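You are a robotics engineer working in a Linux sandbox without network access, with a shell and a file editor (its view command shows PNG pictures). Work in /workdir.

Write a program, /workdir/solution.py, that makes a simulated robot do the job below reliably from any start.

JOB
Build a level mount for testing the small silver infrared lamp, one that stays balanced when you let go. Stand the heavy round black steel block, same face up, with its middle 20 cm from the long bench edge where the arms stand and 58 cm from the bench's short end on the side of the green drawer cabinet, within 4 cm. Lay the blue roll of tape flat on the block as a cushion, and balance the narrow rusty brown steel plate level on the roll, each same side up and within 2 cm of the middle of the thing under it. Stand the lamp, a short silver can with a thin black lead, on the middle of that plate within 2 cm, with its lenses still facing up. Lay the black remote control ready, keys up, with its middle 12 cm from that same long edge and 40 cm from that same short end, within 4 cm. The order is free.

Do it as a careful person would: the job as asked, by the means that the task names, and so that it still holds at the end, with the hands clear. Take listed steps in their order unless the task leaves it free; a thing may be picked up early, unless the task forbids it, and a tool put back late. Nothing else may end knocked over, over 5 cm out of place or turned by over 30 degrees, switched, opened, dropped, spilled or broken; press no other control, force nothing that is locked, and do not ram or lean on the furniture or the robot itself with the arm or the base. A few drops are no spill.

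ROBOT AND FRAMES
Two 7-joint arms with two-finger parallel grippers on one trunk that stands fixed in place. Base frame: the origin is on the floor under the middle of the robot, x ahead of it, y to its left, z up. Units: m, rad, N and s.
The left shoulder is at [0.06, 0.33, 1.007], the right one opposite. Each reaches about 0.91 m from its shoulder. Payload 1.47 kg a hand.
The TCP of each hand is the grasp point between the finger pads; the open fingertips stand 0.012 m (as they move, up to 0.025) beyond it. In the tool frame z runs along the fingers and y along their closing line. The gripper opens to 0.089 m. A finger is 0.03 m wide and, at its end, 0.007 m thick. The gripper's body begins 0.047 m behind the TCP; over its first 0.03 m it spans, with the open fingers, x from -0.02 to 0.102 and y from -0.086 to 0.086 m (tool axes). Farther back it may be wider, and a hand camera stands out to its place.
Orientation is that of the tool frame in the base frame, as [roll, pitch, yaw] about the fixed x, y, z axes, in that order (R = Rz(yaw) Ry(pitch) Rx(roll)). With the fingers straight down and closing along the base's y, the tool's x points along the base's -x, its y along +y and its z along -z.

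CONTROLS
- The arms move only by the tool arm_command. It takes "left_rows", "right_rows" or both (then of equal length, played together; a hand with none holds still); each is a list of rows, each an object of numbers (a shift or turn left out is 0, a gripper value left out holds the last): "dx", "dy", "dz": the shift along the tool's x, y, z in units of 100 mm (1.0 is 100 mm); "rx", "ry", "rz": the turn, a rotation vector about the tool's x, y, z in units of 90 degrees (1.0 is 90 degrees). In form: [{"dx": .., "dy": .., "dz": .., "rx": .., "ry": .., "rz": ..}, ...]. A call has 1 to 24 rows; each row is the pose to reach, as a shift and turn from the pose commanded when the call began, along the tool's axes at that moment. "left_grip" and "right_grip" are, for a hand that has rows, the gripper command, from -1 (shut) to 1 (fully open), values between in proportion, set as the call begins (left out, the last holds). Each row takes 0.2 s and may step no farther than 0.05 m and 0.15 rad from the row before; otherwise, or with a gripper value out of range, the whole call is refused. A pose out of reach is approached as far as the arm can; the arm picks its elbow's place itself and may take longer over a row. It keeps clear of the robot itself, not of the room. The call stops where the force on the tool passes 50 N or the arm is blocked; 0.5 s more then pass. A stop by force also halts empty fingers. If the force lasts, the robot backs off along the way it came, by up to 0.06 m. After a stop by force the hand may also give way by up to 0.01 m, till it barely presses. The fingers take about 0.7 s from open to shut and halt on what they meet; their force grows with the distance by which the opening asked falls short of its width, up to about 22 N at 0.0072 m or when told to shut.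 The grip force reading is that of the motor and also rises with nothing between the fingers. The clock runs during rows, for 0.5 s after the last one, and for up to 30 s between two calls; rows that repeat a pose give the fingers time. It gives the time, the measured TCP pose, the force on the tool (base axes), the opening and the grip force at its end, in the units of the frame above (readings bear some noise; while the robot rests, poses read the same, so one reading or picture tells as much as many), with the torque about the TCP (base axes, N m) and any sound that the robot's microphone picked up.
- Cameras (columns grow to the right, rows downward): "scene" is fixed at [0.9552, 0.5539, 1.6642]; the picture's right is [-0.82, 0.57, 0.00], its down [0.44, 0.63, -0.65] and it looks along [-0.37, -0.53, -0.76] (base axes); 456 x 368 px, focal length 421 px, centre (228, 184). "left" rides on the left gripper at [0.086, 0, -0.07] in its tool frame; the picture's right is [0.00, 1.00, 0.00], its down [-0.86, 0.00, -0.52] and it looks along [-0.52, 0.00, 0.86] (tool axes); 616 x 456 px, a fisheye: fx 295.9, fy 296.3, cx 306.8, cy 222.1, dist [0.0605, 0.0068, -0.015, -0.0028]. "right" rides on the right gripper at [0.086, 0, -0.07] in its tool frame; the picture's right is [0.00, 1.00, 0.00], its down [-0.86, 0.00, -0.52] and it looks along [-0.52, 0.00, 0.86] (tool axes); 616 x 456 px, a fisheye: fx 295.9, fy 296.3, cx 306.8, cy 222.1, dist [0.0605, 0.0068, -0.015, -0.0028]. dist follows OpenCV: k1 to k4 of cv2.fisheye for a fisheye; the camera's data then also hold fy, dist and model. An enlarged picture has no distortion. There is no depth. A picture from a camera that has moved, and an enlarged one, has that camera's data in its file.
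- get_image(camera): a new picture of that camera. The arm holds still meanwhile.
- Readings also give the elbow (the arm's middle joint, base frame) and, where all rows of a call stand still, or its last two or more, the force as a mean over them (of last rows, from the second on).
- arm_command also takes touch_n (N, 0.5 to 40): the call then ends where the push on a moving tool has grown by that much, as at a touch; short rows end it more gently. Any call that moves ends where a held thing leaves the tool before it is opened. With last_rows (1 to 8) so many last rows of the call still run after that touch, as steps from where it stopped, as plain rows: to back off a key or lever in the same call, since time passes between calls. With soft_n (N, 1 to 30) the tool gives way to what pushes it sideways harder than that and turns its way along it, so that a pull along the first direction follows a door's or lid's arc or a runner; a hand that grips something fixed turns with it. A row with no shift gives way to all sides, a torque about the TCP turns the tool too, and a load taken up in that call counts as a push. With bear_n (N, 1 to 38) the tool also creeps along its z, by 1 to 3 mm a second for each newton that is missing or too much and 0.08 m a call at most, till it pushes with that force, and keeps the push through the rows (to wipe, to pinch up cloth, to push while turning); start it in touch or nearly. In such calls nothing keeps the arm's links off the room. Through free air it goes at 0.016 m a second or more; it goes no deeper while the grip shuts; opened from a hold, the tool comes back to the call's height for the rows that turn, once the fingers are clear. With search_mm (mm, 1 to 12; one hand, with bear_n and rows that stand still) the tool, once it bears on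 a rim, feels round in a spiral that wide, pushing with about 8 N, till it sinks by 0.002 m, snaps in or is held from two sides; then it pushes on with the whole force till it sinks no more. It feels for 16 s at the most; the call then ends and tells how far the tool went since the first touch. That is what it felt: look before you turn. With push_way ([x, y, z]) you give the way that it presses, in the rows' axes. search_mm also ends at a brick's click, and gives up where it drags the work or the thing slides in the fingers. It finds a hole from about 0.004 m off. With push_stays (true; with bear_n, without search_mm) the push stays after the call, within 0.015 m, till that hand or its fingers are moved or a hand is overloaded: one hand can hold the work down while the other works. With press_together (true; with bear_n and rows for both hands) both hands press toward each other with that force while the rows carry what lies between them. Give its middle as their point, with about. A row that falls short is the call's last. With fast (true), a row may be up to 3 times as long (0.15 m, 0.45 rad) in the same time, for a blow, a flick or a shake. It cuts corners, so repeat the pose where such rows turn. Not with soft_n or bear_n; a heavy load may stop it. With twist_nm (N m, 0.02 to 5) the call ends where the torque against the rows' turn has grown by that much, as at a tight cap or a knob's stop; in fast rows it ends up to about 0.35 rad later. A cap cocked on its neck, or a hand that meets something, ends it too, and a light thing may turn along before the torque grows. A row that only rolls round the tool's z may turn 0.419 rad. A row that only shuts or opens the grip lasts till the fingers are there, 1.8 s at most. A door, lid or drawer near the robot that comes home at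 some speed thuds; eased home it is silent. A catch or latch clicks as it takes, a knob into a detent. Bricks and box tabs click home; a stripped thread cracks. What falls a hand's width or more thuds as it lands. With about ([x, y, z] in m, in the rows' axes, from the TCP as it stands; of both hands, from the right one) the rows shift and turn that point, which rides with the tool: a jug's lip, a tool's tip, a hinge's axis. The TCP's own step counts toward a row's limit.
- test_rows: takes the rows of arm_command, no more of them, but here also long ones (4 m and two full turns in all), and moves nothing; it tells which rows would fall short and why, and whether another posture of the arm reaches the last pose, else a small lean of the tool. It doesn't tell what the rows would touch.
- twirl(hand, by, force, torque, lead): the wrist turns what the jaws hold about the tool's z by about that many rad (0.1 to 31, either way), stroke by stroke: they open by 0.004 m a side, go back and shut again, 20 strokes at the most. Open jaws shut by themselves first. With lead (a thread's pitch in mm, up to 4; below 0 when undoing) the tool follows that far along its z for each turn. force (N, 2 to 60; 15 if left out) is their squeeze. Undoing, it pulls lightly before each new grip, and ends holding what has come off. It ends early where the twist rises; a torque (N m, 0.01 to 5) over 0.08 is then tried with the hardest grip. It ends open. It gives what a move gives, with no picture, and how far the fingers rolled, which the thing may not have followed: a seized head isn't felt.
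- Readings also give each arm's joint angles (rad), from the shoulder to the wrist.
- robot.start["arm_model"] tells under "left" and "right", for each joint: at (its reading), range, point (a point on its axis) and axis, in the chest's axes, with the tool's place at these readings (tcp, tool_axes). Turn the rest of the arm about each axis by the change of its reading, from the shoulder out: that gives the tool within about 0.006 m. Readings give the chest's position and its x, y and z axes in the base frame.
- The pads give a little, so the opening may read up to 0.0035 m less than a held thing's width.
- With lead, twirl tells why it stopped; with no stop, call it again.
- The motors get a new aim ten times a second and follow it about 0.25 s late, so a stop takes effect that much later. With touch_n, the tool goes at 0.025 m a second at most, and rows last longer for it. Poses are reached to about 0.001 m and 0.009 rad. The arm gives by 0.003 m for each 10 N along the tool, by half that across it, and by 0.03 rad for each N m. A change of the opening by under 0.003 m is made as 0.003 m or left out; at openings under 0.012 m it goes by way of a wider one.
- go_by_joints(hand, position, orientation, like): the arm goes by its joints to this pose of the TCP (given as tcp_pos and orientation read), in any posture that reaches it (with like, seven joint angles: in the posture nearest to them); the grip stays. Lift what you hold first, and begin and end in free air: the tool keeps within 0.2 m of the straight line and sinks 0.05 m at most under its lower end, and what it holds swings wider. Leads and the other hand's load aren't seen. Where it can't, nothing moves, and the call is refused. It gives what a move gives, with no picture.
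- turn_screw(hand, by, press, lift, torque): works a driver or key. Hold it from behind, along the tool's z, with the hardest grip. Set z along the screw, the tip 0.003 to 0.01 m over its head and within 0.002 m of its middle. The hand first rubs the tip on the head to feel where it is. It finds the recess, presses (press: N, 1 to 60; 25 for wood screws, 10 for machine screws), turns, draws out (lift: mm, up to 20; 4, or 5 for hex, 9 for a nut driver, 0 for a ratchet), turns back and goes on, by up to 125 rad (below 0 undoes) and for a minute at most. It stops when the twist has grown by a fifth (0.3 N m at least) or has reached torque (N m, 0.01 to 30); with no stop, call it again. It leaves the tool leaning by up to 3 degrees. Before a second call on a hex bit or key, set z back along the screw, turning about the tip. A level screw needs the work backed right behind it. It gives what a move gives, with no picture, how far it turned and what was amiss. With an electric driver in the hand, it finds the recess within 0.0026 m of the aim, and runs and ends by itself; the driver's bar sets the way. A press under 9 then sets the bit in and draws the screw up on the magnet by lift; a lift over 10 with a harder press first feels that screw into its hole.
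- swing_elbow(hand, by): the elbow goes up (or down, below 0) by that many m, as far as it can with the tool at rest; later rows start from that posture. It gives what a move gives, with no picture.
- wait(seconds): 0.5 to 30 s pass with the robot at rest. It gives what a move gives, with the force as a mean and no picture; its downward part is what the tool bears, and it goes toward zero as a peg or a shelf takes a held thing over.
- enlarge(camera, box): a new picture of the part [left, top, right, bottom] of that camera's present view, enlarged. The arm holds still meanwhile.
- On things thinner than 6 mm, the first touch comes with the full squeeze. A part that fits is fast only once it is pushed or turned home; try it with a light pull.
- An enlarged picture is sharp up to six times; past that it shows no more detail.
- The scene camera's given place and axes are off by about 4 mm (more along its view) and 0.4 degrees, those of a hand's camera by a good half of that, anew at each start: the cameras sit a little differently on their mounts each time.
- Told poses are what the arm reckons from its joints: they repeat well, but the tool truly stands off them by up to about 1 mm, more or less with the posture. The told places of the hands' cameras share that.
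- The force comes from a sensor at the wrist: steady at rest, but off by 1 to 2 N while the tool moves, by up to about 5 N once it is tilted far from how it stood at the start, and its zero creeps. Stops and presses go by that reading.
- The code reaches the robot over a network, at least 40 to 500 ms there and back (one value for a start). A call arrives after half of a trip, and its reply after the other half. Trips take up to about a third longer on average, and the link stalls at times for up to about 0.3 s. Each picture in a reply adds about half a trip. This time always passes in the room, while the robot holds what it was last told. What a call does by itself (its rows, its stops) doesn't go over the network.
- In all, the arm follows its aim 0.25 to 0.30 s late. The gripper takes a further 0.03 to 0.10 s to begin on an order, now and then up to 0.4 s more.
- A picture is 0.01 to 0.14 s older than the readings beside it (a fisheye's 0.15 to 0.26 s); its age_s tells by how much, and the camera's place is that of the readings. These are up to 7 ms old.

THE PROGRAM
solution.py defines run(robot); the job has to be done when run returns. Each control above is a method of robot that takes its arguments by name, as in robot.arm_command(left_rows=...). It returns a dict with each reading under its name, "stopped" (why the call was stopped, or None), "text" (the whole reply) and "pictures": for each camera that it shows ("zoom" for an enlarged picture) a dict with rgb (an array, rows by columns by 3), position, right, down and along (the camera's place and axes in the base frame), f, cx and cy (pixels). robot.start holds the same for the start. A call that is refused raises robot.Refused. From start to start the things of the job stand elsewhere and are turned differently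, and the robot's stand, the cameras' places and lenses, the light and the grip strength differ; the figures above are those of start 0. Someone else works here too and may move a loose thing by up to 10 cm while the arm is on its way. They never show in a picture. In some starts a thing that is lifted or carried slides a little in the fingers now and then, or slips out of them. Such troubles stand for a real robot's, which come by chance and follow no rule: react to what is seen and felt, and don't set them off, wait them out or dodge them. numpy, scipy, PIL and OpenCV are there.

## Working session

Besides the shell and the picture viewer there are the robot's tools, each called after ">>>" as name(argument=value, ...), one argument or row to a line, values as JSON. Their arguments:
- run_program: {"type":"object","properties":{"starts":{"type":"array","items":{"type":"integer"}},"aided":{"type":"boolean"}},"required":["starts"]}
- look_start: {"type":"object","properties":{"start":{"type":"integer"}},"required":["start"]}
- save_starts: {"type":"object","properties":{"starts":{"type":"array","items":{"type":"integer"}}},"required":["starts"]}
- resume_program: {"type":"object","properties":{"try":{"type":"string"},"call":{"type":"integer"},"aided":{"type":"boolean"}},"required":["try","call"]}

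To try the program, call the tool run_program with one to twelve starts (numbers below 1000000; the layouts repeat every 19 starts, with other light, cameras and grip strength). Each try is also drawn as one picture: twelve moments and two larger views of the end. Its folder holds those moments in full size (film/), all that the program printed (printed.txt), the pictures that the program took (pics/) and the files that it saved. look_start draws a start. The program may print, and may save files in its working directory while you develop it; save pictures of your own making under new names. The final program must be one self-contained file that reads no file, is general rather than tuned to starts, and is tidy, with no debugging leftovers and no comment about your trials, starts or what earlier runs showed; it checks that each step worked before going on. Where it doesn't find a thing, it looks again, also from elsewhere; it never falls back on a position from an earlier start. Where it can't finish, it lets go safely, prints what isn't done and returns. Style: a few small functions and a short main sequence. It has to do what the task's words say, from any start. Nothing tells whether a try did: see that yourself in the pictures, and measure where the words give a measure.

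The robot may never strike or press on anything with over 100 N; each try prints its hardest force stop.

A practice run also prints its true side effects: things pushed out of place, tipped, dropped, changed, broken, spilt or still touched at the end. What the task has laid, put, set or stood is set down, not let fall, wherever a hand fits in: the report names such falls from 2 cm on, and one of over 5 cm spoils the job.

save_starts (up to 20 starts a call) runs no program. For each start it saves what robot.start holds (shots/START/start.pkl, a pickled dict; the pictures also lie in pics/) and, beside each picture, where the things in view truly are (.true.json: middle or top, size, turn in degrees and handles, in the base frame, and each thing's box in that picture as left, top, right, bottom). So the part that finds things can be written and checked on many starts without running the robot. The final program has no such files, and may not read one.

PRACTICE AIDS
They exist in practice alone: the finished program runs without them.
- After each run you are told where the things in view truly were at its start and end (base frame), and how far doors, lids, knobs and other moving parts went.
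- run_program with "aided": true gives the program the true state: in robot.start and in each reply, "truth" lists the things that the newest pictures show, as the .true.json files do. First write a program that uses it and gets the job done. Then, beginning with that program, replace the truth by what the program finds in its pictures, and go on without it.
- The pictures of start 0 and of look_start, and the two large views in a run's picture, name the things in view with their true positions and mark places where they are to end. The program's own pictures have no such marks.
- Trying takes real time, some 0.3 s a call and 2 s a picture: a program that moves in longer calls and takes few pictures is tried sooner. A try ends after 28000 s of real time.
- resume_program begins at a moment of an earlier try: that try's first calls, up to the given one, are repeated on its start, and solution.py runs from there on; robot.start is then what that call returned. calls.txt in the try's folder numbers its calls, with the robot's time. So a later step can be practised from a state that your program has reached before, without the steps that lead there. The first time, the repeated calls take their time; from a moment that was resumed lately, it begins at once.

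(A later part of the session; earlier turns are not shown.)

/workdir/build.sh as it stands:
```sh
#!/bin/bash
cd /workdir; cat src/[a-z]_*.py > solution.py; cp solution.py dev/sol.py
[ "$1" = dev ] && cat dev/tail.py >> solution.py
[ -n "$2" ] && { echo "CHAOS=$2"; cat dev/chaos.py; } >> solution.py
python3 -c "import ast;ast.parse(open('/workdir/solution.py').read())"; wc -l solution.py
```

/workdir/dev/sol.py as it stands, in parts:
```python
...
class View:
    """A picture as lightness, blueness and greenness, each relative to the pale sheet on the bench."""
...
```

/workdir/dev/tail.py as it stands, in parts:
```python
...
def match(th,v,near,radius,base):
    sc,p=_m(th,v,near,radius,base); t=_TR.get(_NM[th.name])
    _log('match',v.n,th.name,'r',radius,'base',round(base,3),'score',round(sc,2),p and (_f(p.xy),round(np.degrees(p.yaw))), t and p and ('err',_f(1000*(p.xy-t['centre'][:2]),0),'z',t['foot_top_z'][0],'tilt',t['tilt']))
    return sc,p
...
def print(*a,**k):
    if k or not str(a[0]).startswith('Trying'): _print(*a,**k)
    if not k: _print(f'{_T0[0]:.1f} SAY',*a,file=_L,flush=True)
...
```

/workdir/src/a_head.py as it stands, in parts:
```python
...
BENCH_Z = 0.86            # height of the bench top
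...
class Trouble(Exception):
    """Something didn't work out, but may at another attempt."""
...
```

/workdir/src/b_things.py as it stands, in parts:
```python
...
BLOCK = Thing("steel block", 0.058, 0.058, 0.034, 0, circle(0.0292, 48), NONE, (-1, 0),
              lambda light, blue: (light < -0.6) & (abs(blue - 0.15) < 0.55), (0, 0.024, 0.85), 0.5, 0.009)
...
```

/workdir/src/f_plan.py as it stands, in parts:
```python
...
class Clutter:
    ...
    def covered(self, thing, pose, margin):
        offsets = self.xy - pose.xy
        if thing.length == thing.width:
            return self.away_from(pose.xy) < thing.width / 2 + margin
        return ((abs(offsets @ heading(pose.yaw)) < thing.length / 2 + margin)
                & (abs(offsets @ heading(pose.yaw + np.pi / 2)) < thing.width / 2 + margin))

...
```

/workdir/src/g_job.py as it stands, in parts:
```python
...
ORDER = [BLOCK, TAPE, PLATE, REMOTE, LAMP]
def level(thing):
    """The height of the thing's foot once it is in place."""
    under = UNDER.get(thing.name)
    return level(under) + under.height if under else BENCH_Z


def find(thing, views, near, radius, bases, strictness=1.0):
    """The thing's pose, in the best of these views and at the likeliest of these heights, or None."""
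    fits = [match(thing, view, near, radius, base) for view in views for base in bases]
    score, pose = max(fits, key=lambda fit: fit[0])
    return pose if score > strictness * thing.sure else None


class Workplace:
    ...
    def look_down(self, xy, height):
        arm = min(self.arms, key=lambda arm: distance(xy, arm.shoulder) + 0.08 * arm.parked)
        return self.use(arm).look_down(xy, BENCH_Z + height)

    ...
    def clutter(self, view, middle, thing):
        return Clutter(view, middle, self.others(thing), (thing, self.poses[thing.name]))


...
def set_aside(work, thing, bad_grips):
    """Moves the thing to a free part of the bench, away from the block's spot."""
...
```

```bash
cd /workdir && cat src/c_vision.py src/d_bench.py
```

```text
# ---------------------------------------------------------------- seeing

def project(picture, points):
    """Pixel places of points of the base frame."""
    rays = points - picture["position"]
    x, y, z = (rays @ picture[axis] for axis in ("right", "down", "along"))
    off_axis = np.hypot(x, y) + 1e-9
    angle = np.minimum(np.arctan2(off_axis, z), 1.35)
    if "dist" in picture:
        radius = angle * np.polyval([*picture["dist"][::-1], 1.0], angle ** 2)
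    else:
        radius = np.tan(angle)
    return np.stack([picture["cx"] + picture["f"] * radius * x / off_axis,
                     picture["cy"] + picture.get("fy", picture["f"]) * radius * y / off_axis], -1)


class View:
    """A picture as lightness, blueness and greenness, each relative to the pale sheet on the bench."""

    def __init__(self, picture, hand_parts=()):
        self.picture = picture
        rgb = cv2.GaussianBlur(picture["rgb"].astype(np.float32), (0, 0), 0.6) + 6.0
        grey = rgb.mean(2)
        rgb /= np.median(rgb[grey >= np.percentile(grey, 70)], 0)
        seen = np.ones(grey.shape, np.float32)
        for part in hand_parts:
            cv2.fillConvexPoly(seen, cv2.convexHull(project(picture, part).astype(np.int32)), 0)
        self.layers = np.dstack([np.log(rgb.mean(2)), np.log(rgb[..., 2] / rgb[..., 0]),
                                 np.log(rgb[..., 1] / rgb[..., 0]), cv2.erode(seen, np.ones((9, 9)))])

    def at(self, xy, z):
        """Lightness, blueness, greenness and visibility at a grid of places on a level plane."""
        pixels = project(self.picture, np.dstack([xy, np.full(xy.shape[:2], z)])).astype(np.float32)
        light, blue, green, seen = cv2.split(cv2.remap(self.layers, pixels, None, cv2.INTER_LINEAR))
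        return light, blue, green, seen > 0.99


def grid(middle, half, step):
    """A square of places; rows run along x and columns along y."""
    ticks = np.arange(-round(half / step), round(half / step) + 1) * step
    return np.dstack(np.meshgrid(middle[0] + ticks, middle[1] + ticks, indexing="ij"))


def outline_fit(thing, slope, corner, camera, top, places, yaw):
    """How well the thing's outline follows the edges of a top view (1 mm a pixel), at each place."""
    outline = np.vstack([thing.walls, thing.marks])
    turn = np.array([heading(yaw), heading(yaw + np.pi / 2)])
    points, normals = places[:, None] + outline[:, :2] @ turn, outline[:, 2:] @ turn
    to_camera = camera[:2] - points
    facing = ((to_camera * normals).sum(-1) > 0) & (np.arange(len(outline)) < len(thing.walls))
    points += facing[..., None] * to_camera * thing.height / (camera[2] - top + thing.height)
    cells = np.clip(np.rint((points - corner) * 1000).astype(int), 0, len(slope) - 1)
    return -(slope[cells[..., 0], cells[..., 1]] * normals).sum(-1).mean(1)


def match(thing, view, near, radius, base):
    """The score (up to 1) and the pose of the best fit within radius of near."""
    top = base + thing.height
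    xy = grid(near, radius + 0.09, 0.001)
    light, blue, _, seen = view.at(xy, top)
    inner, outer, share = thing.patch
    ring = np.linalg.norm(grid((0, 0), outer, 0.001), axis=2)
    ring = ((ring >= inner) & (ring <= outer)).astype(np.float32)
    likely = cv2.filter2D((thing.colour(light, blue) & seen).astype(np.float32), -1, ring / ring.sum())
    places = xy[::2, ::2][((likely > share) & (np.linalg.norm(xy - near, axis=2) < radius))[::2, ::2]]
    if not len(places):
        return 0.0, None
    tone = cv2.GaussianBlur(thing.tone[0] * light + thing.tone[1] * blue, (0, 0), 1.2)
    slope = np.dstack(np.gradient(tone)) * cv2.erode(seen.astype(np.uint8), np.ones((7, 7)))[..., None]
    slope /= np.linalg.norm(slope, axis=2, keepdims=True) + 0.04

    def best(places, yaws):
        fits = [outline_fit(thing, slope, xy[0, 0], view.picture["position"], top, places, yaw) for yaw in yaws]
        i, k = np.unravel_index(np.argmax(fits), np.shape(fits))
        return float(fits[i][k]), Pose(places[k], yaws[i], base)

    _, rough = best(places, np.arange(0, thing.period or 0.01, np.radians(5)))
    return best(grid(rough.xy, 0.003, 0.0005).reshape(-1, 2),
                rough.yaw + np.radians(np.arange(-4, 4.1, 0.5) if thing.period else [0.0]))


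def camera_offset(picture, tcp, axes):
    """How far to the side of its given place a hand camera sits, from the symmetry of the open fingers."""
    y, z = np.meshgrid(np.arange(-0.1, 0.1001, 0.0005), np.arange(-0.03, 0.012, 0.001))
    pixels = project(picture, tcp + np.dstack([0 * y, y, z]) @ axes.T).astype(np.float32)
    light = cv2.remap(View(picture).layers[..., 0], pixels, None, cv2.INTER_LINEAR)
    edges = np.tanh(np.gradient(cv2.GaussianBlur(light, (0, 0), 1.0), axis=1) / 0.15)
    shifts = np.arange(-50, 51)
    mirrored = [-(edges * np.roll(edges[:, ::-1], shift, axis=1)).sum() for shift in shifts]
    return -shifts[np.argmax(mirrored)] * 0.00025


class Bench:
    """The bench's corner, with unit vectors away from the long edge and along it from the short end."""

    def __init__(self, corner, inward):
        self.corner, self.inward, self.along = corner, inward, np.array([-inward[1], inward[0]])

    def spot(self, from_edge, from_end):
        return self.corner + from_edge * self.inward + from_end * self.along

    def measure(self, xy):
        return (xy - self.corner) @ self.inward, (xy - self.corner) @ self.along


def trim_points(view):
    """Places where the teal strip along the bench's edge meets the pale sheet, and which way the sheet lies."""
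    xy = grid((0.45, 0.0), 1.0, 0.003)
    light, blue, green, seen = view.at(xy, BENCH_Z)
    teal = seen & (green > 0.3) & (blue > 0.45) & (blue < 1.1 + green * 0.6)
    sheet = seen & (light > -0.75) & (abs(green) < 0.15) & (abs(blue) < 0.4)
    kernel = np.ones((5, 5), np.uint8)
    border = cv2.dilate(teal.astype(np.uint8), kernel) & cv2.dilate(sheet.astype(np.uint8), kernel)
    return xy[border > 0]


def fit_long_edge(views):
    """The long edge, with the corner put at the farthest point of it that is seen to the right."""
    points = np.vstack([trim_points(view) for view in views])
    bins = np.arange(0.1, 0.9, 0.004)
    angles = np.radians(np.arange(-80, 80, 0.5))
    votes = cv2.blur(np.float32([np.histogram(points @ heading(a), bins)[0] for a in angles]), (3, 1))
    i, k = np.unravel_index(votes.argmax(), votes.shape)
    inward, reach = heading(angles[i]), bins[k] + 0.002
    for _ in range(3):
        near = points[abs(points @ inward - reach) < 0.012]
        if len(near) < 150:
            return None
        normal = np.linalg.eigh(np.cov(near.T))[1][:, 0]
        inward = normal * np.sign(normal @ inward)
        reach = near.mean(0) @ inward
    bench = Bench((reach - TRIM) * inward, inward)
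    return Bench(bench.spot(0, np.sort(bench.measure(near)[1])[10]), inward)


def fit_short_end(view, bench):
    """The bench with its corner where the sheet gives way to the floor, or None if the view doesn't show that."""
    along = np.arange(-0.25, 0.25, 0.002)
    across = np.arange(0.025, 0.2, 0.003)
    light, _, _, seen = view.at(bench.spot(across[:, None, None], along[:, None]), BENCH_Z)
    sharp = np.roll(light, -3, 1) - np.roll(light, 3, 1)
    wide = cv2.blur(light, (21, 1))
    step = np.minimum(sharp, np.roll(wide, -12, 1) - np.roll(wide, 12, 1)).clip(0, 0.5)
    score = (step * cv2.erode(seen.astype(np.uint8), np.ones((1, 9)))).mean(0)
    score[:23] = score[-23:] = 0
    if score.max() < 0.2:
        return None
    end = along[np.nonzero(score > 0.9 * score.max())[0]]
    return Bench(bench.spot(0, end[end < end[0] + 0.012].mean()), bench.inward)
```

```bash
cd /workdir && cat src/e_arm.py src/f_plan.py
```

```text
# ---------------------------------------------------------------- the arms

Tool = namedtuple("Tool", "tcp yaw lean")   # the fingers close level; the camera is on the side of yaw


def tool_axes(yaw, lean):
    """Fingers down, then leaned toward yaw about their closing line."""
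    return Rotation.from_euler("ZY", [yaw, -lean]).as_matrix() @ np.diag([1.0, -1.0, -1.0])


def raised(tool, by):
    return tool._replace(tcp=tool.tcp + by * UP)


def fingertip(opening):
    """How far the fingertips stand beyond the TCP; their links swing forward as they shut."""
    return np.sqrt(0.055 ** 2 - (opening / 2 - 0.009) ** 2) - 0.030


def hand_parts(opening):
    """Boxes of points in the tool frame: fingers, knuckles, body, the box behind it and the camera."""
    half, tip = opening / 2, fingertip(opening)
    boxes = [((-0.015, 0.015), (side * half, side * (half + 0.012)), (tip - 0.045, tip)) for side in (-1, 1)]
    boxes += [((-0.012, 0.012), (side * half, side * (half + 0.041)), (-0.07, tip - 0.045)) for side in (-1, 1)]
    boxes += [((-0.03, 0.03), (-0.06, 0.06), (-0.15, -0.047)), ((-0.06, -0.03), (-0.03, 0.03), (-0.11, -0.078)),
              ((0.07, 0.105), (-0.02, 0.02), (-0.095, -0.06))]
    return [np.array(list(product(*(np.linspace(*span, 4) for span in box)))) for box in boxes]


def gripping(thing, xy, base, yaw, lean, offset=0.0):
    """The tool's pose with its pads on the thing's sides, offset from the middle along yaw."""
    tip = fingertip(thing.width)
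    tcp = xy + (offset - (tip - 0.012) * np.sin(lean)) * heading(yaw)
    return Tool(np.append(tcp, base + thing.tips + tip * np.cos(lean) + 0.015 * np.sin(lean)), yaw, lean)


class Arm:
    def __init__(self, robot, side):
        self.robot, self.side, self.reading, self.shut = robot, side, robot.start, False
        self.shoulder = np.array([0.06, 0.33 if side == "left" else -0.33, 1.007])
        outward = 0.5 * np.sign(self.shoulder[1])
        self.rest = Tool(self.shoulder + np.append(0.3 * heading(outward), 0.17), outward, 0.2)
        self.camera_offset = camera_offset(robot.start["pictures"][side], self.tcp, self.axes)

    @property
    def tcp(self):
        return np.array(self.reading[self.side + "_tcp_pos"])

    @property
    def axes(self):
        return Rotation.from_euler("xyz", self.reading[self.side + "_orientation"]).as_matrix()

    @property
    def opening(self):
        return self.reading[self.side + "_grip_width"]

    @property
    def parked(self):
        return np.linalg.norm(self.tcp - self.rest.tcp) < 0.02

    @property
    def tool(self):
        axes = self.axes
        yaw = self.unwound(np.arctan2(axes[0, 1], -axes[1, 1]), self.tcp)
        return Tool(self.tcp, yaw, np.arcsin(axes[2, 0]))

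    def bearing(self, xy):
        return np.arctan2(xy[1] - self.shoulder[1], xy[0] - self.shoulder[0])

    def unwound(self, yaw, xy):
        return self.bearing(xy) + wrap(yaw - self.bearing(xy))

    def stretch(self, tool):
        """From the shoulder to the wrist joint, which is 0.247 m behind the TCP and 0.076 m off its axis."""
        fingers = np.append(np.sin(tool.lean) * heading(tool.yaw), -np.cos(tool.lean))
        to_wrist = tool.tcp - 0.247 * fingers - self.shoulder
        return np.hypot(to_wrist @ fingers, np.linalg.norm(np.cross(to_wrist, fingers)) - 0.076)

    def reaches(self, *tools):
        return all(0.17 < self.stretch(tool) < 0.637 and abs(tool.yaw - self.bearing(tool.tcp)) < 2.1 for tool in tools)

    def command(self, rows, **options):
        try:
            self.reading = self.robot.arm_command(**{self.side + "_rows": rows}, **options)
        except self.robot.Refused as refusal:
            raise Trouble(f"a move was refused ({refusal})") from refusal
        return self.reading["stopped"]

    def move(self, goal, speed=0.2, **options):
        """Goes straight to the goal; returns why it stopped short, or None."""
        while True:
            start, axes = self.tool, self.axes
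            turn = np.hypot(goal.yaw - start.yaw, goal.lean - start.lean)
            count = int(max(np.linalg.norm(goal.tcp - start.tcp) / (0.2 * speed), turn / min(0.12, speed))) + 1
            rows = []
            for share in np.arange(1, min(count, 24) + 1) / count:
                tcp, yaw, lean = (a + share * (b - a) for a, b in zip(start, goal))
                rotation = Rotation.from_matrix(axes.T @ tool_axes(yaw, lean)).as_rotvec()
                step = np.append((tcp - start.tcp) @ axes / 0.1, rotation / (np.pi / 2))
                rows.append(dict(zip(("dx", "dy", "dz", "rx", "ry", "rz"), step.tolist())))
            stopped = self.command(rows, **options)
            if stopped or count <= 24:
                return stopped
            if np.linalg.norm(self.tcp - start.tcp) + abs(self.tool.yaw - start.yaw) < 0.005:
                return "the arm gets no farther"

    def go(self, goal, speed=0.2):
        """A move through free air that has to arrive."""
        stopped = self.move(goal, speed)
        if not stopped and np.linalg.norm(self.tcp - goal.tcp) > 0.003:
            stopped = self.move(goal, speed)
        if stopped or np.linalg.norm(self.tcp - goal.tcp) > 0.02:
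            raise Trouble(f"the {self.side} arm didn't arrive ({stopped or 'out of reach'})")

    def within_reach(self, tool):
        """The pose, drawn toward the shoulder as far as it must be."""
        while self.stretch(tool) > 0.63:
            tool = tool._replace(tcp=tool.tcp - np.append(0.004 * heading(self.bearing(tool.tcp)), 0))
        return tool

    def rise(self, z):
        """Straight up to that height, as far as the arm reaches."""
        if self.tcp[2] < z - 0.005:
            tool = self.tool
            self.move(self.within_reach(raised(tool, z - tool.tcp[2])), 0.12)

    def travel(self, goal):
        """Up, across and down, over whatever stands on the bench."""
        self.rise(TRAVEL_Z)
        if goal.tcp[2] < TRAVEL_Z - 0.005:
            self.go(self.within_reach(raised(goal, TRAVEL_Z - goal.tcp[2])))
        self.go(goal)

    def set_opening(self, opening):
        self.command([{}] * 3, **{self.side + "_grip": float(np.clip(2 * opening / OPEN - 1, -1, 1))})
        self.shut = opening == 0

    def holds(self, thing):
        return self.shut and -0.005 < self.opening - thing.width < 0.004

    def let_go(self):
        """Lowers whatever the fingers still hold till it is borne, and opens them."""
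        if self.shut and self.opening > 0.005:
            self.move(raised(self.tool, BENCH_Z - self.tcp[2]), 0.02, touch_n=3)
            self.set_opening(self.opening + 0.02)

    def park(self):
        self.let_go()
        if not self.parked:
            self.travel(self.rest)

    def unfold(self):
        """Takes up the posture with the elbow up and the hand camera facing outward."""
        angles = Rotation.from_matrix(tool_axes(self.rest.yaw, self.rest.lean)).as_euler("xyz")
        try:
            self.reading = self.robot.go_by_joints(
                hand=self.side, position=self.rest.tcp.tolist(), orientation=angles.tolist(),
                like=[float(self.rest.yaw), -0.7, 0.0, 2.1, 0.0, 1.6, 0.0])
        except self.robot.Refused:
            self.go(self.rest)

    def view(self):
        picture = dict(self.robot.get_image(camera=self.side)["pictures"][self.side])
        picture["position"] = picture["position"] + self.camera_offset * self.axes[:, 1]
        return View(picture, [self.tcp + part @ self.axes.T for part in hand_parts(self.opening)[:4]])

    def look_down(self, xy, z):
        """A view from straight above that place, with the camera at height z."""
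        yaw = self.bearing(xy)
        lean = np.interp(distance(xy, self.shoulder), (0.35, 0.55, 0.78, 0.88), (0.25, 0.5, 0.55, 0.8))
        if self.opening < OPEN - 0.005:
            self.rise(TRAVEL_Z)
            self.set_opening(OPEN)
        self.travel(self.within_reach(Tool(np.append(xy, z) - tool_axes(yaw, lean) @ CAMERA, yaw, lean)))
        return self.view()


# ---------------------------------------------------------------- planning a grip

Grip = namedtuple("Grip", "arm yaw lean offset end_yaw")


class Clutter:
    """Rough heights over the bench around a place: what is dark in a view, and the known things."""

    STEP = 0.002

    def __init__(self, view, middle, others, own):
        self.xy = grid(middle, 0.26, self.STEP)
        light, _, _, seen = view.at(self.xy, BENCH_Z + 0.01)
        light[~seen] = 0
        thin = cv2.morphologyEx(light, cv2.MORPH_BLACKHAT, np.ones((5, 5))) > 0.6
        dark = (thin | (light < -1.3)).astype(np.uint8)
        dark[self.covered(*own, 0.005)] = 0
        solid = cv2.morphologyEx(dark, cv2.MORPH_OPEN, np.ones((5, 5)))
        depth = cv2.distanceTransform(solid, cv2.DIST_L2, 3) * self.STEP
        self.height = 0.016 * dark + solid * (0.023 + 3 * (depth - 0.03).clip(0))   # what is broad is tall
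        for thing, pose in others:
            top = pose.base + thing.height - BENCH_Z
            self.height = np.maximum(self.height, top * self.covered(thing, pose, 0.002))
        self.room = cv2.distanceTransform((self.height == 0).astype(np.uint8), cv2.DIST_L2, 5) * self.STEP
        self.seen, self.leads = seen, thin & (dark > solid)

    def covered(self, thing, pose, margin):
        offsets = self.xy - pose.xy
        if thing.length == thing.width:
            return self.away_from(pose.xy) < thing.width / 2 + margin
        return ((abs(offsets @ heading(pose.yaw)) < thing.length / 2 + margin)
                & (abs(offsets @ heading(pose.yaw + np.pi / 2)) < thing.width / 2 + margin))

    def overlap(self, tool, points):
        """How deep the points of the hand would be in the clutter, summed."""
        points = tool.tcp + points @ tool_axes(tool.yaw, tool.lean).T
        cells = np.clip(np.rint((points[:, :2] - self.xy[0, 0]) / self.STEP).astype(int), 0, len(self.xy) - 1)
        return (BENCH_Z + self.height[cells[:, 0], cells[:, 1]] - points[:, 2]).clip(0, 0.02).sum()

    def free_spot(self, near, room, allowed):
        """An allowed place close to near that has that much room, or the most there is; and the room it has."""
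        cost = self.away_from(near) + 10 * (room - self.room).clip(0) + 10 * ~(allowed & self.seen)
        cell = np.unravel_index(cost.argmin(), cost.shape)
        return Pose(self.xy[cell], 0.0, BENCH_Z), self.room[cell]

    def away_from(self, xy):
        return np.linalg.norm(self.xy - xy, axis=2)


def wide_open(thing):
    return min(OPEN, thing.width + (0.018 if thing is REMOTE else 0.024))


def plan_grip(arms, thing, pose, end, lift, clutter, end_clutter, failed):
    """The best hand and pose to take the thing and to set it down at end, carried with its foot at lift."""
    points = np.vstack(hand_parts(wide_open(thing)))
    points = np.vstack([points + (0, side * 0.004, 0) for side in (-1, 1)])
    around = np.radians(np.arange(0, 360, 15))
    yaws = pose.yaw + np.arange(0, 2 * np.pi, thing.period) if thing.period else around
    offsets = np.linspace(-0.048, 0.048, 9) if thing.length > thing.width else [0.0]
    turn_cost = 1.0 if thing is LAMP else 0.1
    options = []
    for arm, lean, offset in product(arms, np.radians(np.arange(0, 61, 5)), offsets):
        def costs(place, yaws, clutter):
            for yaw in arm.unwound(yaws, place.xy):
                tool = gripping(thing, place.xy, place.base, yaw, lean, offset)
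                if arm.reaches(tool, raised(tool, max(lift - place.base, 0.05))):
                    yield yaw, (0.25 * (yaw - arm.bearing(place.xy)) ** 2 + 15 * max(arm.stretch(tool) - 0.58, 0)
                                + 8 * clutter.overlap(tool, points))

        starts = list(costs(pose, yaws, clutter))
        ends = list(costs(end, np.append(yaws, around), end_clutter)) if starts else []
        for (yaw, cost), (end_yaw, end_cost) in product(starts, ends):
            tried = sum(abs(wrap(yaw - old.yaw, np.pi)) < 0.4 and abs(offset - old.offset) < 0.005 for old in failed)
            cost += end_cost + 1.5 * lean + 800 * offset ** 2 + turn_cost * abs(end_yaw - yaw) + 2 * tried
            options.append((cost, Grip(arm, yaw, lean, offset, end_yaw)))
    if not options:
        raise Trouble(f"no hand reaches both the {thing.name} and its place")
    return min(options, key=lambda option: option[0])[1]
```

```bash
cd /workdir && cat src/g_job.py; echo ------; cat dev/tail.py; echo ------; cat dev/chaos.py; echo -----; cat dev/lg.sh
```

```text
# ---------------------------------------------------------------- keeping track of the things

STACK = [BLOCK, TAPE, PLATE, LAMP]
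UNDER = {upper.name: lower for lower, upper in zip(STACK, STACK[1:])}
SPOTS = {BLOCK.name: BLOCK_SPOT, REMOTE.name: REMOTE_SPOT}
ORDER = [BLOCK, TAPE, PLATE, REMOTE, LAMP]


def level(thing):
    """The height of the thing's foot once it is in place."""
    under = UNDER.get(thing.name)
    return level(under) + under.height if under else BENCH_Z


def find(thing, views, near, radius, bases, strictness=1.0):
    """The thing's pose, in the best of these views and at the likeliest of these heights, or None."""
    fits = [match(thing, view, near, radius, base) for view in views for base in bases]
    score, pose = max(fits, key=lambda fit: fit[0])
    return pose if score > strictness * thing.sure else None


class Workplace:
    """The two arms, the bench and what has been seen on it."""

    def __init__(self, robot):
        self.robot = robot
        self.arms = [Arm(robot, "left"), Arm(robot, "right")]
        self.bench = None
        self.poses = {}      # where each thing was last seen
        self.views = {}      # the view from above of each thing seen since anything was last touched

    def use(self, arm):
        for other in self.arms:
            if other is not arm:
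                other.park()
        return arm

    def look_down(self, xy, height):
        arm = min(self.arms, key=lambda arm: distance(xy, arm.shoulder) + 0.08 * arm.parked)
        return self.use(arm).look_down(xy, BENCH_Z + height)

    def find_bench(self):
        """Follows the long edge to the short end on the robot's right, where the drawer cabinet stands."""
        views = [View(picture) for picture in self.robot.start["pictures"].values()]
        for attempt in range(5):
            rough = fit_long_edge(views)
            place = rough.spot(0.1 + 0.03 * attempt, 0.14) if rough else np.array([0.5, 0.3 * (-1) ** attempt])
            views.append(self.look_down(place, 0.42))
            rough = fit_long_edge(views)
            self.bench = rough and fit_short_end(views[-1], rough)
            if self.bench:
                return views[-1]
        raise GaveUp("the bench's corner wasn't found")

    def survey(self):
        """Finds the bench, looks over its middle, refines its long edge and notes the things seen."""
        for arm in self.arms:
            arm.unfold()
        end_view = self.find_bench()
        views = [self.look_down(self.bench.spot(0.2, along), 0.38) for along in (0.45, 0.75)]
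        rough = fit_long_edge(views + [end_view])
        self.bench = rough and fit_short_end(end_view, rough) or self.bench
        for thing in ORDER:
            self.note(thing, find(thing, views, self.bench.spot(0.25, 0.6), 0.36, [BENCH_Z], 0.8))

    def note(self, thing, pose):
        if pose:
            self.poses[thing.name] = pose

    def look_at(self, thing, xy):
        """Looks for the thing around that place, and again from over it if it isn't right below."""
        for _ in range(3):
            near_stack = distance(xy, self.bench.spot(*BLOCK_SPOT)) < 0.12
            view = self.look_down(xy, near_stack * (level(thing) - BENCH_Z) + thing.height + 0.235)
            pose = find(thing, [view], xy, 0.16, {BENCH_Z, level(thing)})
            if not pose:
                return False
            if distance(pose.xy, xy) < 0.04:
                self.poses[thing.name], self.views[thing.name] = pose, view
                return True
            xy = pose.xy
        return False

    def locate(self, thing):
        """Finds the thing where it was last seen, else by searching the bench."""
        last = self.poses.get(thing.name)
        if thing.name in self.views or (last and self.look_at(thing, last.xy)):
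            return self.poses[thing.name]
        self.note(thing, last and last._replace(base=BENCH_Z))
        places = [self.bench.spot(*spot) for spot in product((0.15, 0.33), (0.42, 0.62, 0.82))]
        for place in sorted(places, key=lambda place: distance(place, last.xy) if last else 0):
            pose = find(thing, [self.look_down(place, 0.36)], place, 0.3, {BENCH_Z, level(thing)}, 0.8)
            if pose and self.look_at(thing, pose.xy):
                return self.poses[thing.name]
        raise Trouble(f"the {thing.name} wasn't found")

    def apart(self, thing, other):
        """The distance between the middles of two things as they were last seen."""
        if thing.name not in self.poses or other.name not in self.poses:
            return np.inf
        return distance(self.poses[thing.name].xy, self.poses[other.name].xy)

    def in_place(self, thing, within=0.016):
        """Whether the thing was last seen that close to the middle of its support, or on its spot."""
        pose, under = self.poses.get(thing.name), UNDER.get(thing.name)
        if not pose or pose.base != level(thing):
            return False
        if under:
            return self.apart(thing, under) < within and self.in_place(under)
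        return distance(pose.xy, self.bench.spot(*SPOTS[thing.name])) < 0.028

    def others(self, thing):
        return [(other, self.poses[other.name]) for other in ORDER if other is not thing and other.name in self.poses]

    def clutter(self, view, middle, thing):
        return Clutter(view, middle, self.others(thing), (thing, self.poses[thing.name]))


# ---------------------------------------------------------------- moving a thing

def confirm(thing, arm, pose):
    """The thing's middle as the hand at it sees it."""
    seen = find(thing, [arm.view()], pose.xy, 0.04, [pose.base], 0.8)
    if not seen or distance(seen.xy, pose.xy) > 0.013:
        raise Trouble(f"the {thing.name} is no longer where it was")
    return seen.xy


def take(thing, grip, pose):
    """Feels down around the thing and grips it."""
    arm = grip.arm
    arm.rise(TRAVEL_Z)
    arm.set_opening(wide_open(thing))
    tool = gripping(thing, pose.xy, pose.base, grip.yaw, grip.lean, grip.offset)
    arm.travel(arm.within_reach(raised(tool, max(thing.height - thing.tips + 0.025, 0.055))))
    pose = pose._replace(xy=(pose.xy + confirm(thing, arm, pose)) / 2)
    tool = gripping(thing, pose.xy, pose.base, grip.yaw, grip.lean, grip.offset)
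    arm.move(raised(tool, thing.height - thing.tips + 0.015), 0.025, touch_n=6)
    arm.move(tool, 0.02, touch_n=6)
    if arm.tcp[2] - tool.tcp[2] > 0.002:
        arm.move(tool, 0.008, touch_n=6)
    confirm(thing, arm, pose)
    if arm.tcp[2] - tool.tcp[2] > min(0.4 * thing.height, 0.01):
        raise BadGrip(f"a finger met something beside the {thing.name}")
    arm.set_opening(0)
    if not arm.holds(thing):
        arm.set_opening(wide_open(thing))
        raise BadGrip(f"the fingers didn't close on the sides of the {thing.name}")
    return tool


def carry(thing, arm, goal, speed=0.1):
    stopped = arm.move(goal, speed)
    if not arm.holds(thing):
        raise Slip(f"the {thing.name} slipped out of the fingers")
    if stopped:
        raise Trouble(f"carrying the {thing.name} was stopped ({stopped})")


def set_down(thing, grip, end):
    """Carries the thing over end, lowers it till it is borne, lets go and draws the hand away upward."""
    arm = grip.arm
    tool = gripping(thing, end.xy, end.base, grip.end_yaw, grip.lean, grip.offset)
    carry(thing, arm, raised(tool, arm.tcp[2] - tool.tcp[2]), 0.08)
    if not arm.move(raised(tool, min(0.012, arm.tcp[2] - tool.tcp[2])), 0.02, touch_n=4):
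        arm.move(raised(tool, -0.012), 0.007, touch_n=3)
    for _ in range(4):
        height = arm.tcp[2]
        if height - tool.tcp[2] < 0.003 or not arm.holds(thing):
            break
        arm.move(raised(tool, -0.004), 0.007, touch_n=4)
        if height - arm.tcp[2] < 0.001:
            break
    if arm.holds(thing) and arm.tcp[2] - tool.tcp[2] < -0.01:
        raise Trouble(f"nothing bears the {thing.name}")
    arm.set_opening(wide_open(thing))
    arm.move(arm.within_reach(raised(arm.tool, thing.height - thing.tips + 0.035)), 0.06)


def find_support(thing, grip, end):
    """Carries the thing up beside its support, and returns the support's pose as the hand's camera sees it."""
    arm, under = grip.arm, UNDER[thing.name]
    side = np.sign(heading(grip.end_yaw + np.pi / 2) @ (arm.tcp[:2] - end.xy))
    for turn in (1.95 * side, np.pi, -1.95 * side):
        tool = gripping(thing, end.xy + 0.1 * heading(grip.end_yaw + turn), end.base, grip.end_yaw, grip.lean)
        carry(thing, arm, arm.within_reach(raised(tool, arm.tcp[2] - tool.tcp[2])))
        seen = find(under, [arm.view()], end.xy, 0.03, [level(under)])
        if seen:
            return seen
    raise Trouble(f"the {under.name} is no longer where it was")


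def carry_height(work, thing, end):
    """The height of the thing's foot on its way: just over the known things along it, and loose leads."""
    pose = work.poses[thing.name]
    path = np.linspace(pose.xy, end.xy, 30)
    tops = [seen.base + other.height for other, seen in work.others(thing)
            if np.linalg.norm(path - seen.xy, axis=1).min() < (thing.length + other.length) / 2 + 0.02]
    return max(BENCH_Z + 0.03, pose.base, end.base, *tops) + 0.015


def transfer(work, thing, end, end_view, bad_grips, lift=None):
    """Takes the thing to end with its foot at the height lift. After trouble on the way it is put back."""
    pose = work.locate(thing)
    lift = lift or carry_height(work, thing, end)
    grip = plan_grip(work.arms, thing, pose, end, lift, work.clutter(work.views[thing.name], pose.xy, thing),
                     work.clutter(end_view, end.xy, thing), bad_grips)
    if end.base > BENCH_Z and abs(grip.offset) > 0.02:      # held by its end it may droop
        return set_aside(work, thing, bad_grips)
    arm = work.use(grip.arm)
    work.views.clear()
    try:
        lifted = raised(take(thing, grip, pose), lift - pose.base)
        carry(thing, arm, lifted, 0.06)
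        if end.base > pose.base:
            support = find_support(thing, grip, end)
            work.note(UNDER[thing.name], support)
            end = end._replace(xy=support.xy)
        set_down(thing, grip, end)
        work.note(thing, end)
    except Trouble as trouble:
        if isinstance(trouble, BadGrip):
            bad_grips.append(grip)
        elif isinstance(trouble, Slip):
            work.note(thing, Pose(arm.tcp[:2], 0.0, BENCH_Z))
        elif arm.holds(thing):
            arm.rise(lifted.tcp[2])
            set_down(thing, grip._replace(end_yaw=grip.yaw), pose)
        raise


def set_aside(work, thing, bad_grips):
    """Moves the thing to a free part of the bench, away from the block's spot."""
    pose, middle = work.locate(thing), work.bench.spot(0.2, 0.5)
    view = work.look_down(middle, 0.36)
    clutter = work.clutter(view, middle, thing)
    across, along = work.bench.measure(clutter.xy)
    allowed = (across > 0.06) & (across < 0.3) & (along > 0.36)
    allowed &= (clutter.away_from(work.bench.spot(*BLOCK_SPOT)) > 0.12) & (clutter.away_from(pose.xy) > 0.04)
    end, room = clutter.free_spot(pose.xy, thing.length / 2 + 0.03, allowed)
    if room < thing.width / 2 + 0.005:
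        raise Trouble(f"there is no room to set the {thing.name} aside")
    transfer(work, thing, end, view, bad_grips)


# ---------------------------------------------------------------- the job

def clear_spot(work, thing):
    """A free place for the thing close to its spot, and the view of it. Things of the job are moved off it."""
    spot = work.bench.spot(*SPOTS[thing.name])
    while True:
        view = work.look_down(spot, 0.3)
        for other in ORDER[1:]:
            work.note(other, other is not thing and find(other, [view], spot, 0.12, [BENCH_Z]))
        clutter = work.clutter(view, spot, thing)
        end, room = clutter.free_spot(spot, thing.length / 2 + 0.012, clutter.away_from(spot) < 0.02)
        in_way = [other for other, seen in work.others(thing) if other is not BLOCK and seen.base == BENCH_Z
                  and clutter.covered(other, seen, thing.length / 2 + 0.004)[clutter.away_from(end.xy) < 0.001].any()]
        if not in_way:
            return end, view
        set_aside(work, in_way[0], [])


def free_leaning(work):
    """Slides the block out from under whatever has fallen against it, which then comes to lie flat."""
    if work.look_at(TAPE, work.poses[BLOCK.name].xy) and work.in_place(TAPE, 0.025):
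        set_aside(work, TAPE, [])
    pose = work.locate(BLOCK)
    view = work.views[BLOCK.name]
    for thing in (TAPE, PLATE):
        work.note(thing, find(thing, [view], pose.xy, 0.09, [BENCH_Z + 0.02], 0.4))
    clutter = work.clutter(view, pose.xy, BLOCK)
    end, _ = clutter.free_spot(pose.xy, 0.08, abs(clutter.away_from(pose.xy) - 0.07) < 0.005)
    transfer(work, BLOCK, end, view, [], lift=BENCH_Z + 0.003)


def bring(work, thing, bad_grips):
    """One go at bringing the thing to its place, once what bears it is in place."""
    under = UNDER.get(thing.name)
    if not under:
        transfer(work, thing, *clear_spot(work, thing), bad_grips)
    elif work.poses[thing.name].base == BENCH_Z:
        put(work, under)
        transfer(work, thing, Pose(work.poses[under.name].xy, 0.0, level(thing)), work.views[under.name], bad_grips)
    elif work.in_place(thing, 0.03):
        transfer(work, thing, Pose(work.poses[under.name].xy, 0.0, level(thing)), work.views[thing.name], bad_grips)
    else:
        set_aside(work, thing, bad_grips)


def put(work, thing):
    """Goes on till the thing is seen in its place."""
    bad_grips, setbacks = [], 0
    for attempt in range(12):
        try:
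            if setbacks in (2, 5) and (thing is TAPE or thing is PLATE) and work.apart(thing, BLOCK) < 0.09:
                setbacks += 1
                free_leaning(work)
            work.locate(thing)
            if work.in_place(thing, 0.009 if attempt < 4 else 0.016):
                return
            bring(work, thing, bad_grips)
        except Trouble as trouble:
            setbacks += not isinstance(trouble, Slip)
            recover(work, trouble)
    raise GaveUp(f"the {thing.name} couldn't be brought to its place")


def take_off_lead(work, thing):
    """Sets a light thing aside if it lies on a lead, which would toss it when something else is lifted off."""
    bad_grips = []
    for _ in range(4):
        try:
            pose = work.locate(thing)
            clutter = work.clutter(work.views[thing.name], pose.xy, thing)
            if not clutter.leads[clutter.covered(thing, pose, 0.012)].any():
                return
            set_aside(work, thing, bad_grips)
        except Trouble as trouble:
            recover(work, trouble)


def recover(work, trouble):
    print("Trying again:", trouble)
    work.views.clear()
    for arm in work.arms:
        arm.let_go()


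def done(step, *arguments):
    """Runs a step and tells whether it came to its end."""
    try:
        step(*arguments)
    except (Trouble, GaveUp) as reason:
        print("Giving up a step:", reason)
        return False
    return True


def run(robot):
    work = Workplace(robot)
    if done(work.survey):
        done(take_off_lead, work, TAPE)
        for thing in ORDER + [REMOTE]:      # the remote is looked at once more at the end
            if thing.name not in UNDER or work.in_place(UNDER[thing.name]):
                done(put, work, thing)
    for arm in work.arms:
        done(arm.park)
    missing = [thing.name for thing in ORDER if not work.in_place(thing)]
    print("Not in place: " + ", ".join(missing) if missing else "Everything is in place.")
------


# ================= development logging =================
import pickle as _pk, time as _tm, traceback as _tb
_L=open('log.txt','w'); _PICS=[]; _TR={}; _T0=[0]
_NM={'steel block':'round steel block','roll of tape':'insulating tape','steel plate':'rusty steel plate','remote control':'remote control','infrared lamp':'infrared lamp'}
def _log(*a): print(f'{_T0[0]:.1f}',*a,file=_L,flush=True)
def _note(r):
    for t in r.get('truth') or []:
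        if t['name'] in _NM.values():
            o=_TR.get(t['name']); _TR[t['name']]=t
def _f(x,n=3): return np.round(x,n).tolist()
_cmd=Arm.command
def _command(s,rows,**o):
    st=_cmd(s,rows,**o); r=s.reading; k=s.side; _T0[0]=r['time']; _note(r)
    _log('  ',k[0],len(rows),o or '',_f(s.tcp,4),'F',r[k+'_wrist_force'],'w',r[k+'_grip_width'],'q',_f(r[k+'_joint angles'],1),'ez',round(r[k+'_elbow'][2],2),st or '',[(a,b) for a,b in r.items() if 'sound' in a or 'heard' in a or 'micro' in a] or '')
    if st: _log('TEXT',[l for l in r['text'].split('\n') if not l.startswith(('left_','right_','chest','time','truth'))])
    return st
Arm.command=_command
_vi=View.__init__
def _view(s,p,parts=()):
    _vi(s,p,parts); s.n=len(_PICS); _PICS.append((p,parts,dict(_TR)))
View.__init__=_view
_m=match
def match(th,v,near,radius,base):
    sc,p=_m(th,v,near,radius,base); t=_TR.get(_NM[th.name])
    _log('match',v.n,th.name,'r',radius,'base',round(base,3),'score',round(sc,2),p and (_f(p.xy),round(np.degrees(p.yaw))), t and p and ('err',_f(1000*(p.xy-t['centre'][:2]),0),'z',t['foot_top_z'][0],'tilt',t['tilt']))
    return sc,p
_pg=plan_grip
def plan_grip(arms,th,pose,end,lift,c1,c2,failed):
    t=_tm.time(); g=_pg(arms,th,pose,end,lift,c1,c2,failed)
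    _log('PLAN',th.name,g.arm.side,'yaw/lean/end',_f(np.degrees([g.yaw,g.lean,g.end_yaw]),0),'off',g.offset,'lift',round(lift,3),'end',_f(end.xy),'cpu',round(_tm.time()-t,1))
    return g
_print=print
def print(*a,**k):
    if k or not str(a[0]).startswith('Trying'): _print(*a,**k)
    if not k: _print(f'{_T0[0]:.1f} SAY',*a,file=_L,flush=True)
_run=run
def run(robot):
    class R:
        def __getattr__(s,n):
            a=getattr(robot,n)
            if n in('get_image','enlarge'):
                def g(**k):
                    r=a(**k); _note(r); return r
                return g
            return a
    _note(robot.start)
    try: _run(R())
    finally:
        _print('tilts',[t['tilt'] for t in _TR.values()])
        _pk.dump(_PICS,open('views.pkl','wb'))
------

# ---- practice only: staged drops beside the stack, to exercise the recovery
_todo={n:1 for n in CHAOS}; _W=[]
_wi=Workplace.__init__
def _winit(s,r): _wi(s,r); _W.append(s)
Workplace.__init__=_winit
_carry=carry
def carry(thing,arm,goal,speed=0.1):
    if _todo.get(thing.name) and speed==0.08 and distance(goal.tcp,arm.tcp)>0.07 and distance(goal.tcp,_W[0].bench.spot(*BLOCK_SPOT))<0.04:
        _rng=np.random.default_rng(int(abs(arm.tcp[0]*1e6)))
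        _todo[thing.name]-=1
        d=_rng.uniform(*CHAOS[thing.name]); t=arm.tool; sh=1-d/distance(goal.tcp,arm.tcp)
        mid=Tool(*(a+sh*(b-a) for a,b in zip(t,goal)))
        arm.move(mid,speed); arm.set_opening(thing.width+0.006); arm.set_opening(0)
        _log('CHAOS',thing.name,round(d,3),'dir-yaw',round(np.degrees(wrap(np.arctan2(*(goal.tcp-t.tcp)[1::-1])-goal.yaw))))
        goal=arm.tool
    return _carry(thing,arm,goal,speed)
-----
#!/bin/bash
sed "s/'//g; s/stopped in row[^;]*: /STOP /; s/; the commanded.*//; s/ q \[[^]]*\] ez [0-9.]*//" $1/log.txt | grep -v TEXT | cut -c1-${2:-140}
```

```bash
cd /workdir && cat dev/t10.py; ls runs | tail -50; nproc
```

```text
import sys,pickle,numpy as np,glob
sys.path.insert(0,'dev'); import sol as S
for d,ns in (('runs/008_start8',range(22,32)),('runs/008_start10',range(22,30))):
    V=pickle.load(open(d+'/views.pkl','rb'))
    for n in ns:
        if n>=len(V): break
        p,parts,tr=V[n]; c=np.array(tr['round steel block']['centre'][:2]); v=S.View(p,parts)
        if S.distance(p['position'],c)>0.07: continue
        o=[]
        for th,k,b in ((S.BLOCK,'round steel block',0),(S.TAPE,'insulating tape',0),(S.TAPE,'insulating tape',.02),(S.TAPE,'insulating tape',.034),(S.PLATE,'rusty steel plate',.02)):
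            sc,po=S.match(th,v,c,0.09,.86+b); o.append((round(sc,2),po and np.round(1000*(po.xy-tr[k]['centre'][:2])).tolist()))
        print(d[-7:],n,o)
# lead test and survey radius on earlier tries
for d in sorted(glob.glob('runs/00[678]_*'))+sorted(glob.glob('runs/015*')):
    V=pickle.load(open(d+'/views.pkl','rb')); o=[]
    for n,(p,parts,tr) in enumerate(V[:16]):
        t=tr.get('insulating tape')
        if t and n>7 and S.distance(p['position'],t['centre'])<0.045 and p['position'][2]>1.08 and t['centre'][2]<.885:
            po=S.Pose(np.array(t['centre'][:2]),0,.86); cl=S.Clutter(S.View(p,parts),po.xy,[],(S.TAPE,po))
            o.append((t['tilt'],int(cl.leads[cl.covered(S.TAPE,po,.012)].sum())))
    print(d[5:],o,end='; ')
002_start15
003_start0
004_start0
005_start1
005_start15
005_start18
005_start4
005_start6
005_start8
006_start0
006_start1
006_start6
007_start11
007_start15
007_start18
007_start2
007_start3
007_start4
007_start7
007_start9
008_start10
008_start12
008_start13
008_start14
008_start16
008_start8
009_start12
010_start12
011_start12
012_start16
013_start16
014_start16
015_start0
015_start12
015_start16
2
```

```bash
cd /workdir && cat > dev/t11.py <<'E'
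import sys,pickle,numpy as np,glob
sys.path.insert(0,'dev'); import sol as S
# false-positive scores of the block: search places away from the true block
out=[]
for d in sorted(glob.glob('runs/00[5678]_*'))+sorted(glob.glob('runs/015*')):
    try: V=pickle.load(open(d+'/views.pkl','rb'))
    except Exception as e: continue
    for n,(p,parts,tr) in enumerate(V):
        if n<5 or p['position'][2]<1.08 or 'round steel block' not in tr or 'dist' not in p: continue
        if n>16 and n%3: continue
        c=np.array(tr['round steel block']['centre'][:2]); v=S.View(p,parts)
        orig=S.outline_fit
        def of(thing,slope,corner,camera,top,places,yaw):
            f=orig(thing,slope,corner,camera,top,places,yaw); f[np.linalg.norm(places-c,axis=1)<0.015]=0; return f
        S.outline_fit=of
        sc,po=S.match(S.BLOCK,v,p['position'][:2],0.2,.86)
        S.outline_fit=orig
        if sc>0.25: out.append((round(sc,2),d[5:],n,np.round(po.xy-c,3).tolist()))
out.sort(reverse=True); print(len(out)); print(*out[:25],sep='\n')
E
time python3 dev/t11.py
```

```text
332
(0.65, '007_start2', 8, [0.124, 0.074])
(0.65, '007_start11', 21, [0.138, 0.117])
(0.59, '015_start16', 13, [0.091, 0.138])
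(0.59, '007_start18', 27, [0.138, 0.118])
(0.58, '008_start16', 8, [0.092, 0.14])
(0.58, '006_start1', 8, [0.067, 0.119])
(0.57, '015_start0', 13, [-0.019, 0.158])
(0.57, '007_start15', 24, [0.016, 0.179])
(0.54, '008_start16', 13, [0.133, 0.095])
(0.54, '008_start12', 42, [0.139, 0.112])
(0.54, '006_start1', 24, [0.342, 0.248])
(0.52, '008_start13', 42, [0.072, 0.425])
(0.52, '007_start18', 42, [0.106, 0.437])
(0.52, '007_start18', 30, [0.136, 0.114])
(0.52, '006_start6', 12, [0.133, 0.086])
(0.51, '008_start14', 51, [0.068, 0.422])
(0.51, '007_start7', 48, [0.129, 0.099])
(0.51, '006_start6', 24, [-0.116, 0.344])
(0.5, '008_start8', 30, [-0.112, 0.342])
(0.5, '008_start16', 231, [-0.104, 0.218])
(0.5, '007_start2', 13, [-0.151, 0.173])
(0.49, '007_start7', 42, [0.13, 0.101])
(0.49, '007_start7', 33, [0.131, 0.101])
(0.48, '007_start9', 24, [-0.115, 0.338])
(0.48, '007_start4', 12, [0.342, 0.119])
real	0m28.776s
user	0m27.184s
sys	0m2.540s
```

```bash
cd /workdir && python3 - <<'E'
p='src/g_job.py'; s=open(p).read()
s=s.replace("""            pose = find(thing, [view], xy, 0.16, {BENCH_Z, level(thing)})
            if not pose:
                return False
""","""            half_hidden = thing is BLOCK and find(thing, [view], xy, 0.008, [BENCH_Z], 0.7)
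            pose = half_hidden or find(thing, [view], xy, 0.16, {BENCH_Z, level(thing)})
            if not pose:
                return False
""")
s=s.replace("pose.xy, 0.04, [pose.base], 0.8)","pose.xy, 0.04, [pose.base], 0.7)")
s=s.replace("""    while True:
        view = work.look_down(spot, 0.3)""","""    for _ in ORDER:
        view = work.look_down(spot, 0.3)""")
s=s.replace("""        set_aside(work, in_way[0], [])
""","""        set_aside(work, in_way[0], [])
    raise Trouble(f"the spot for the {thing.name} isn't free")
""")
s=s.replace("""            if not clutter.leads[clutter.covered(thing, pose, 0.012)].any():
                return
            set_aside(work, thing, bad_grips)
""","""            if clutter.leads[clutter.covered(thing, pose, 0.012)].any():
                set_aside(work, thing, bad_grips)
            return
""")
open(p,'w').write(s)
E
./build.sh dev
```

```text
904 solution.py
```

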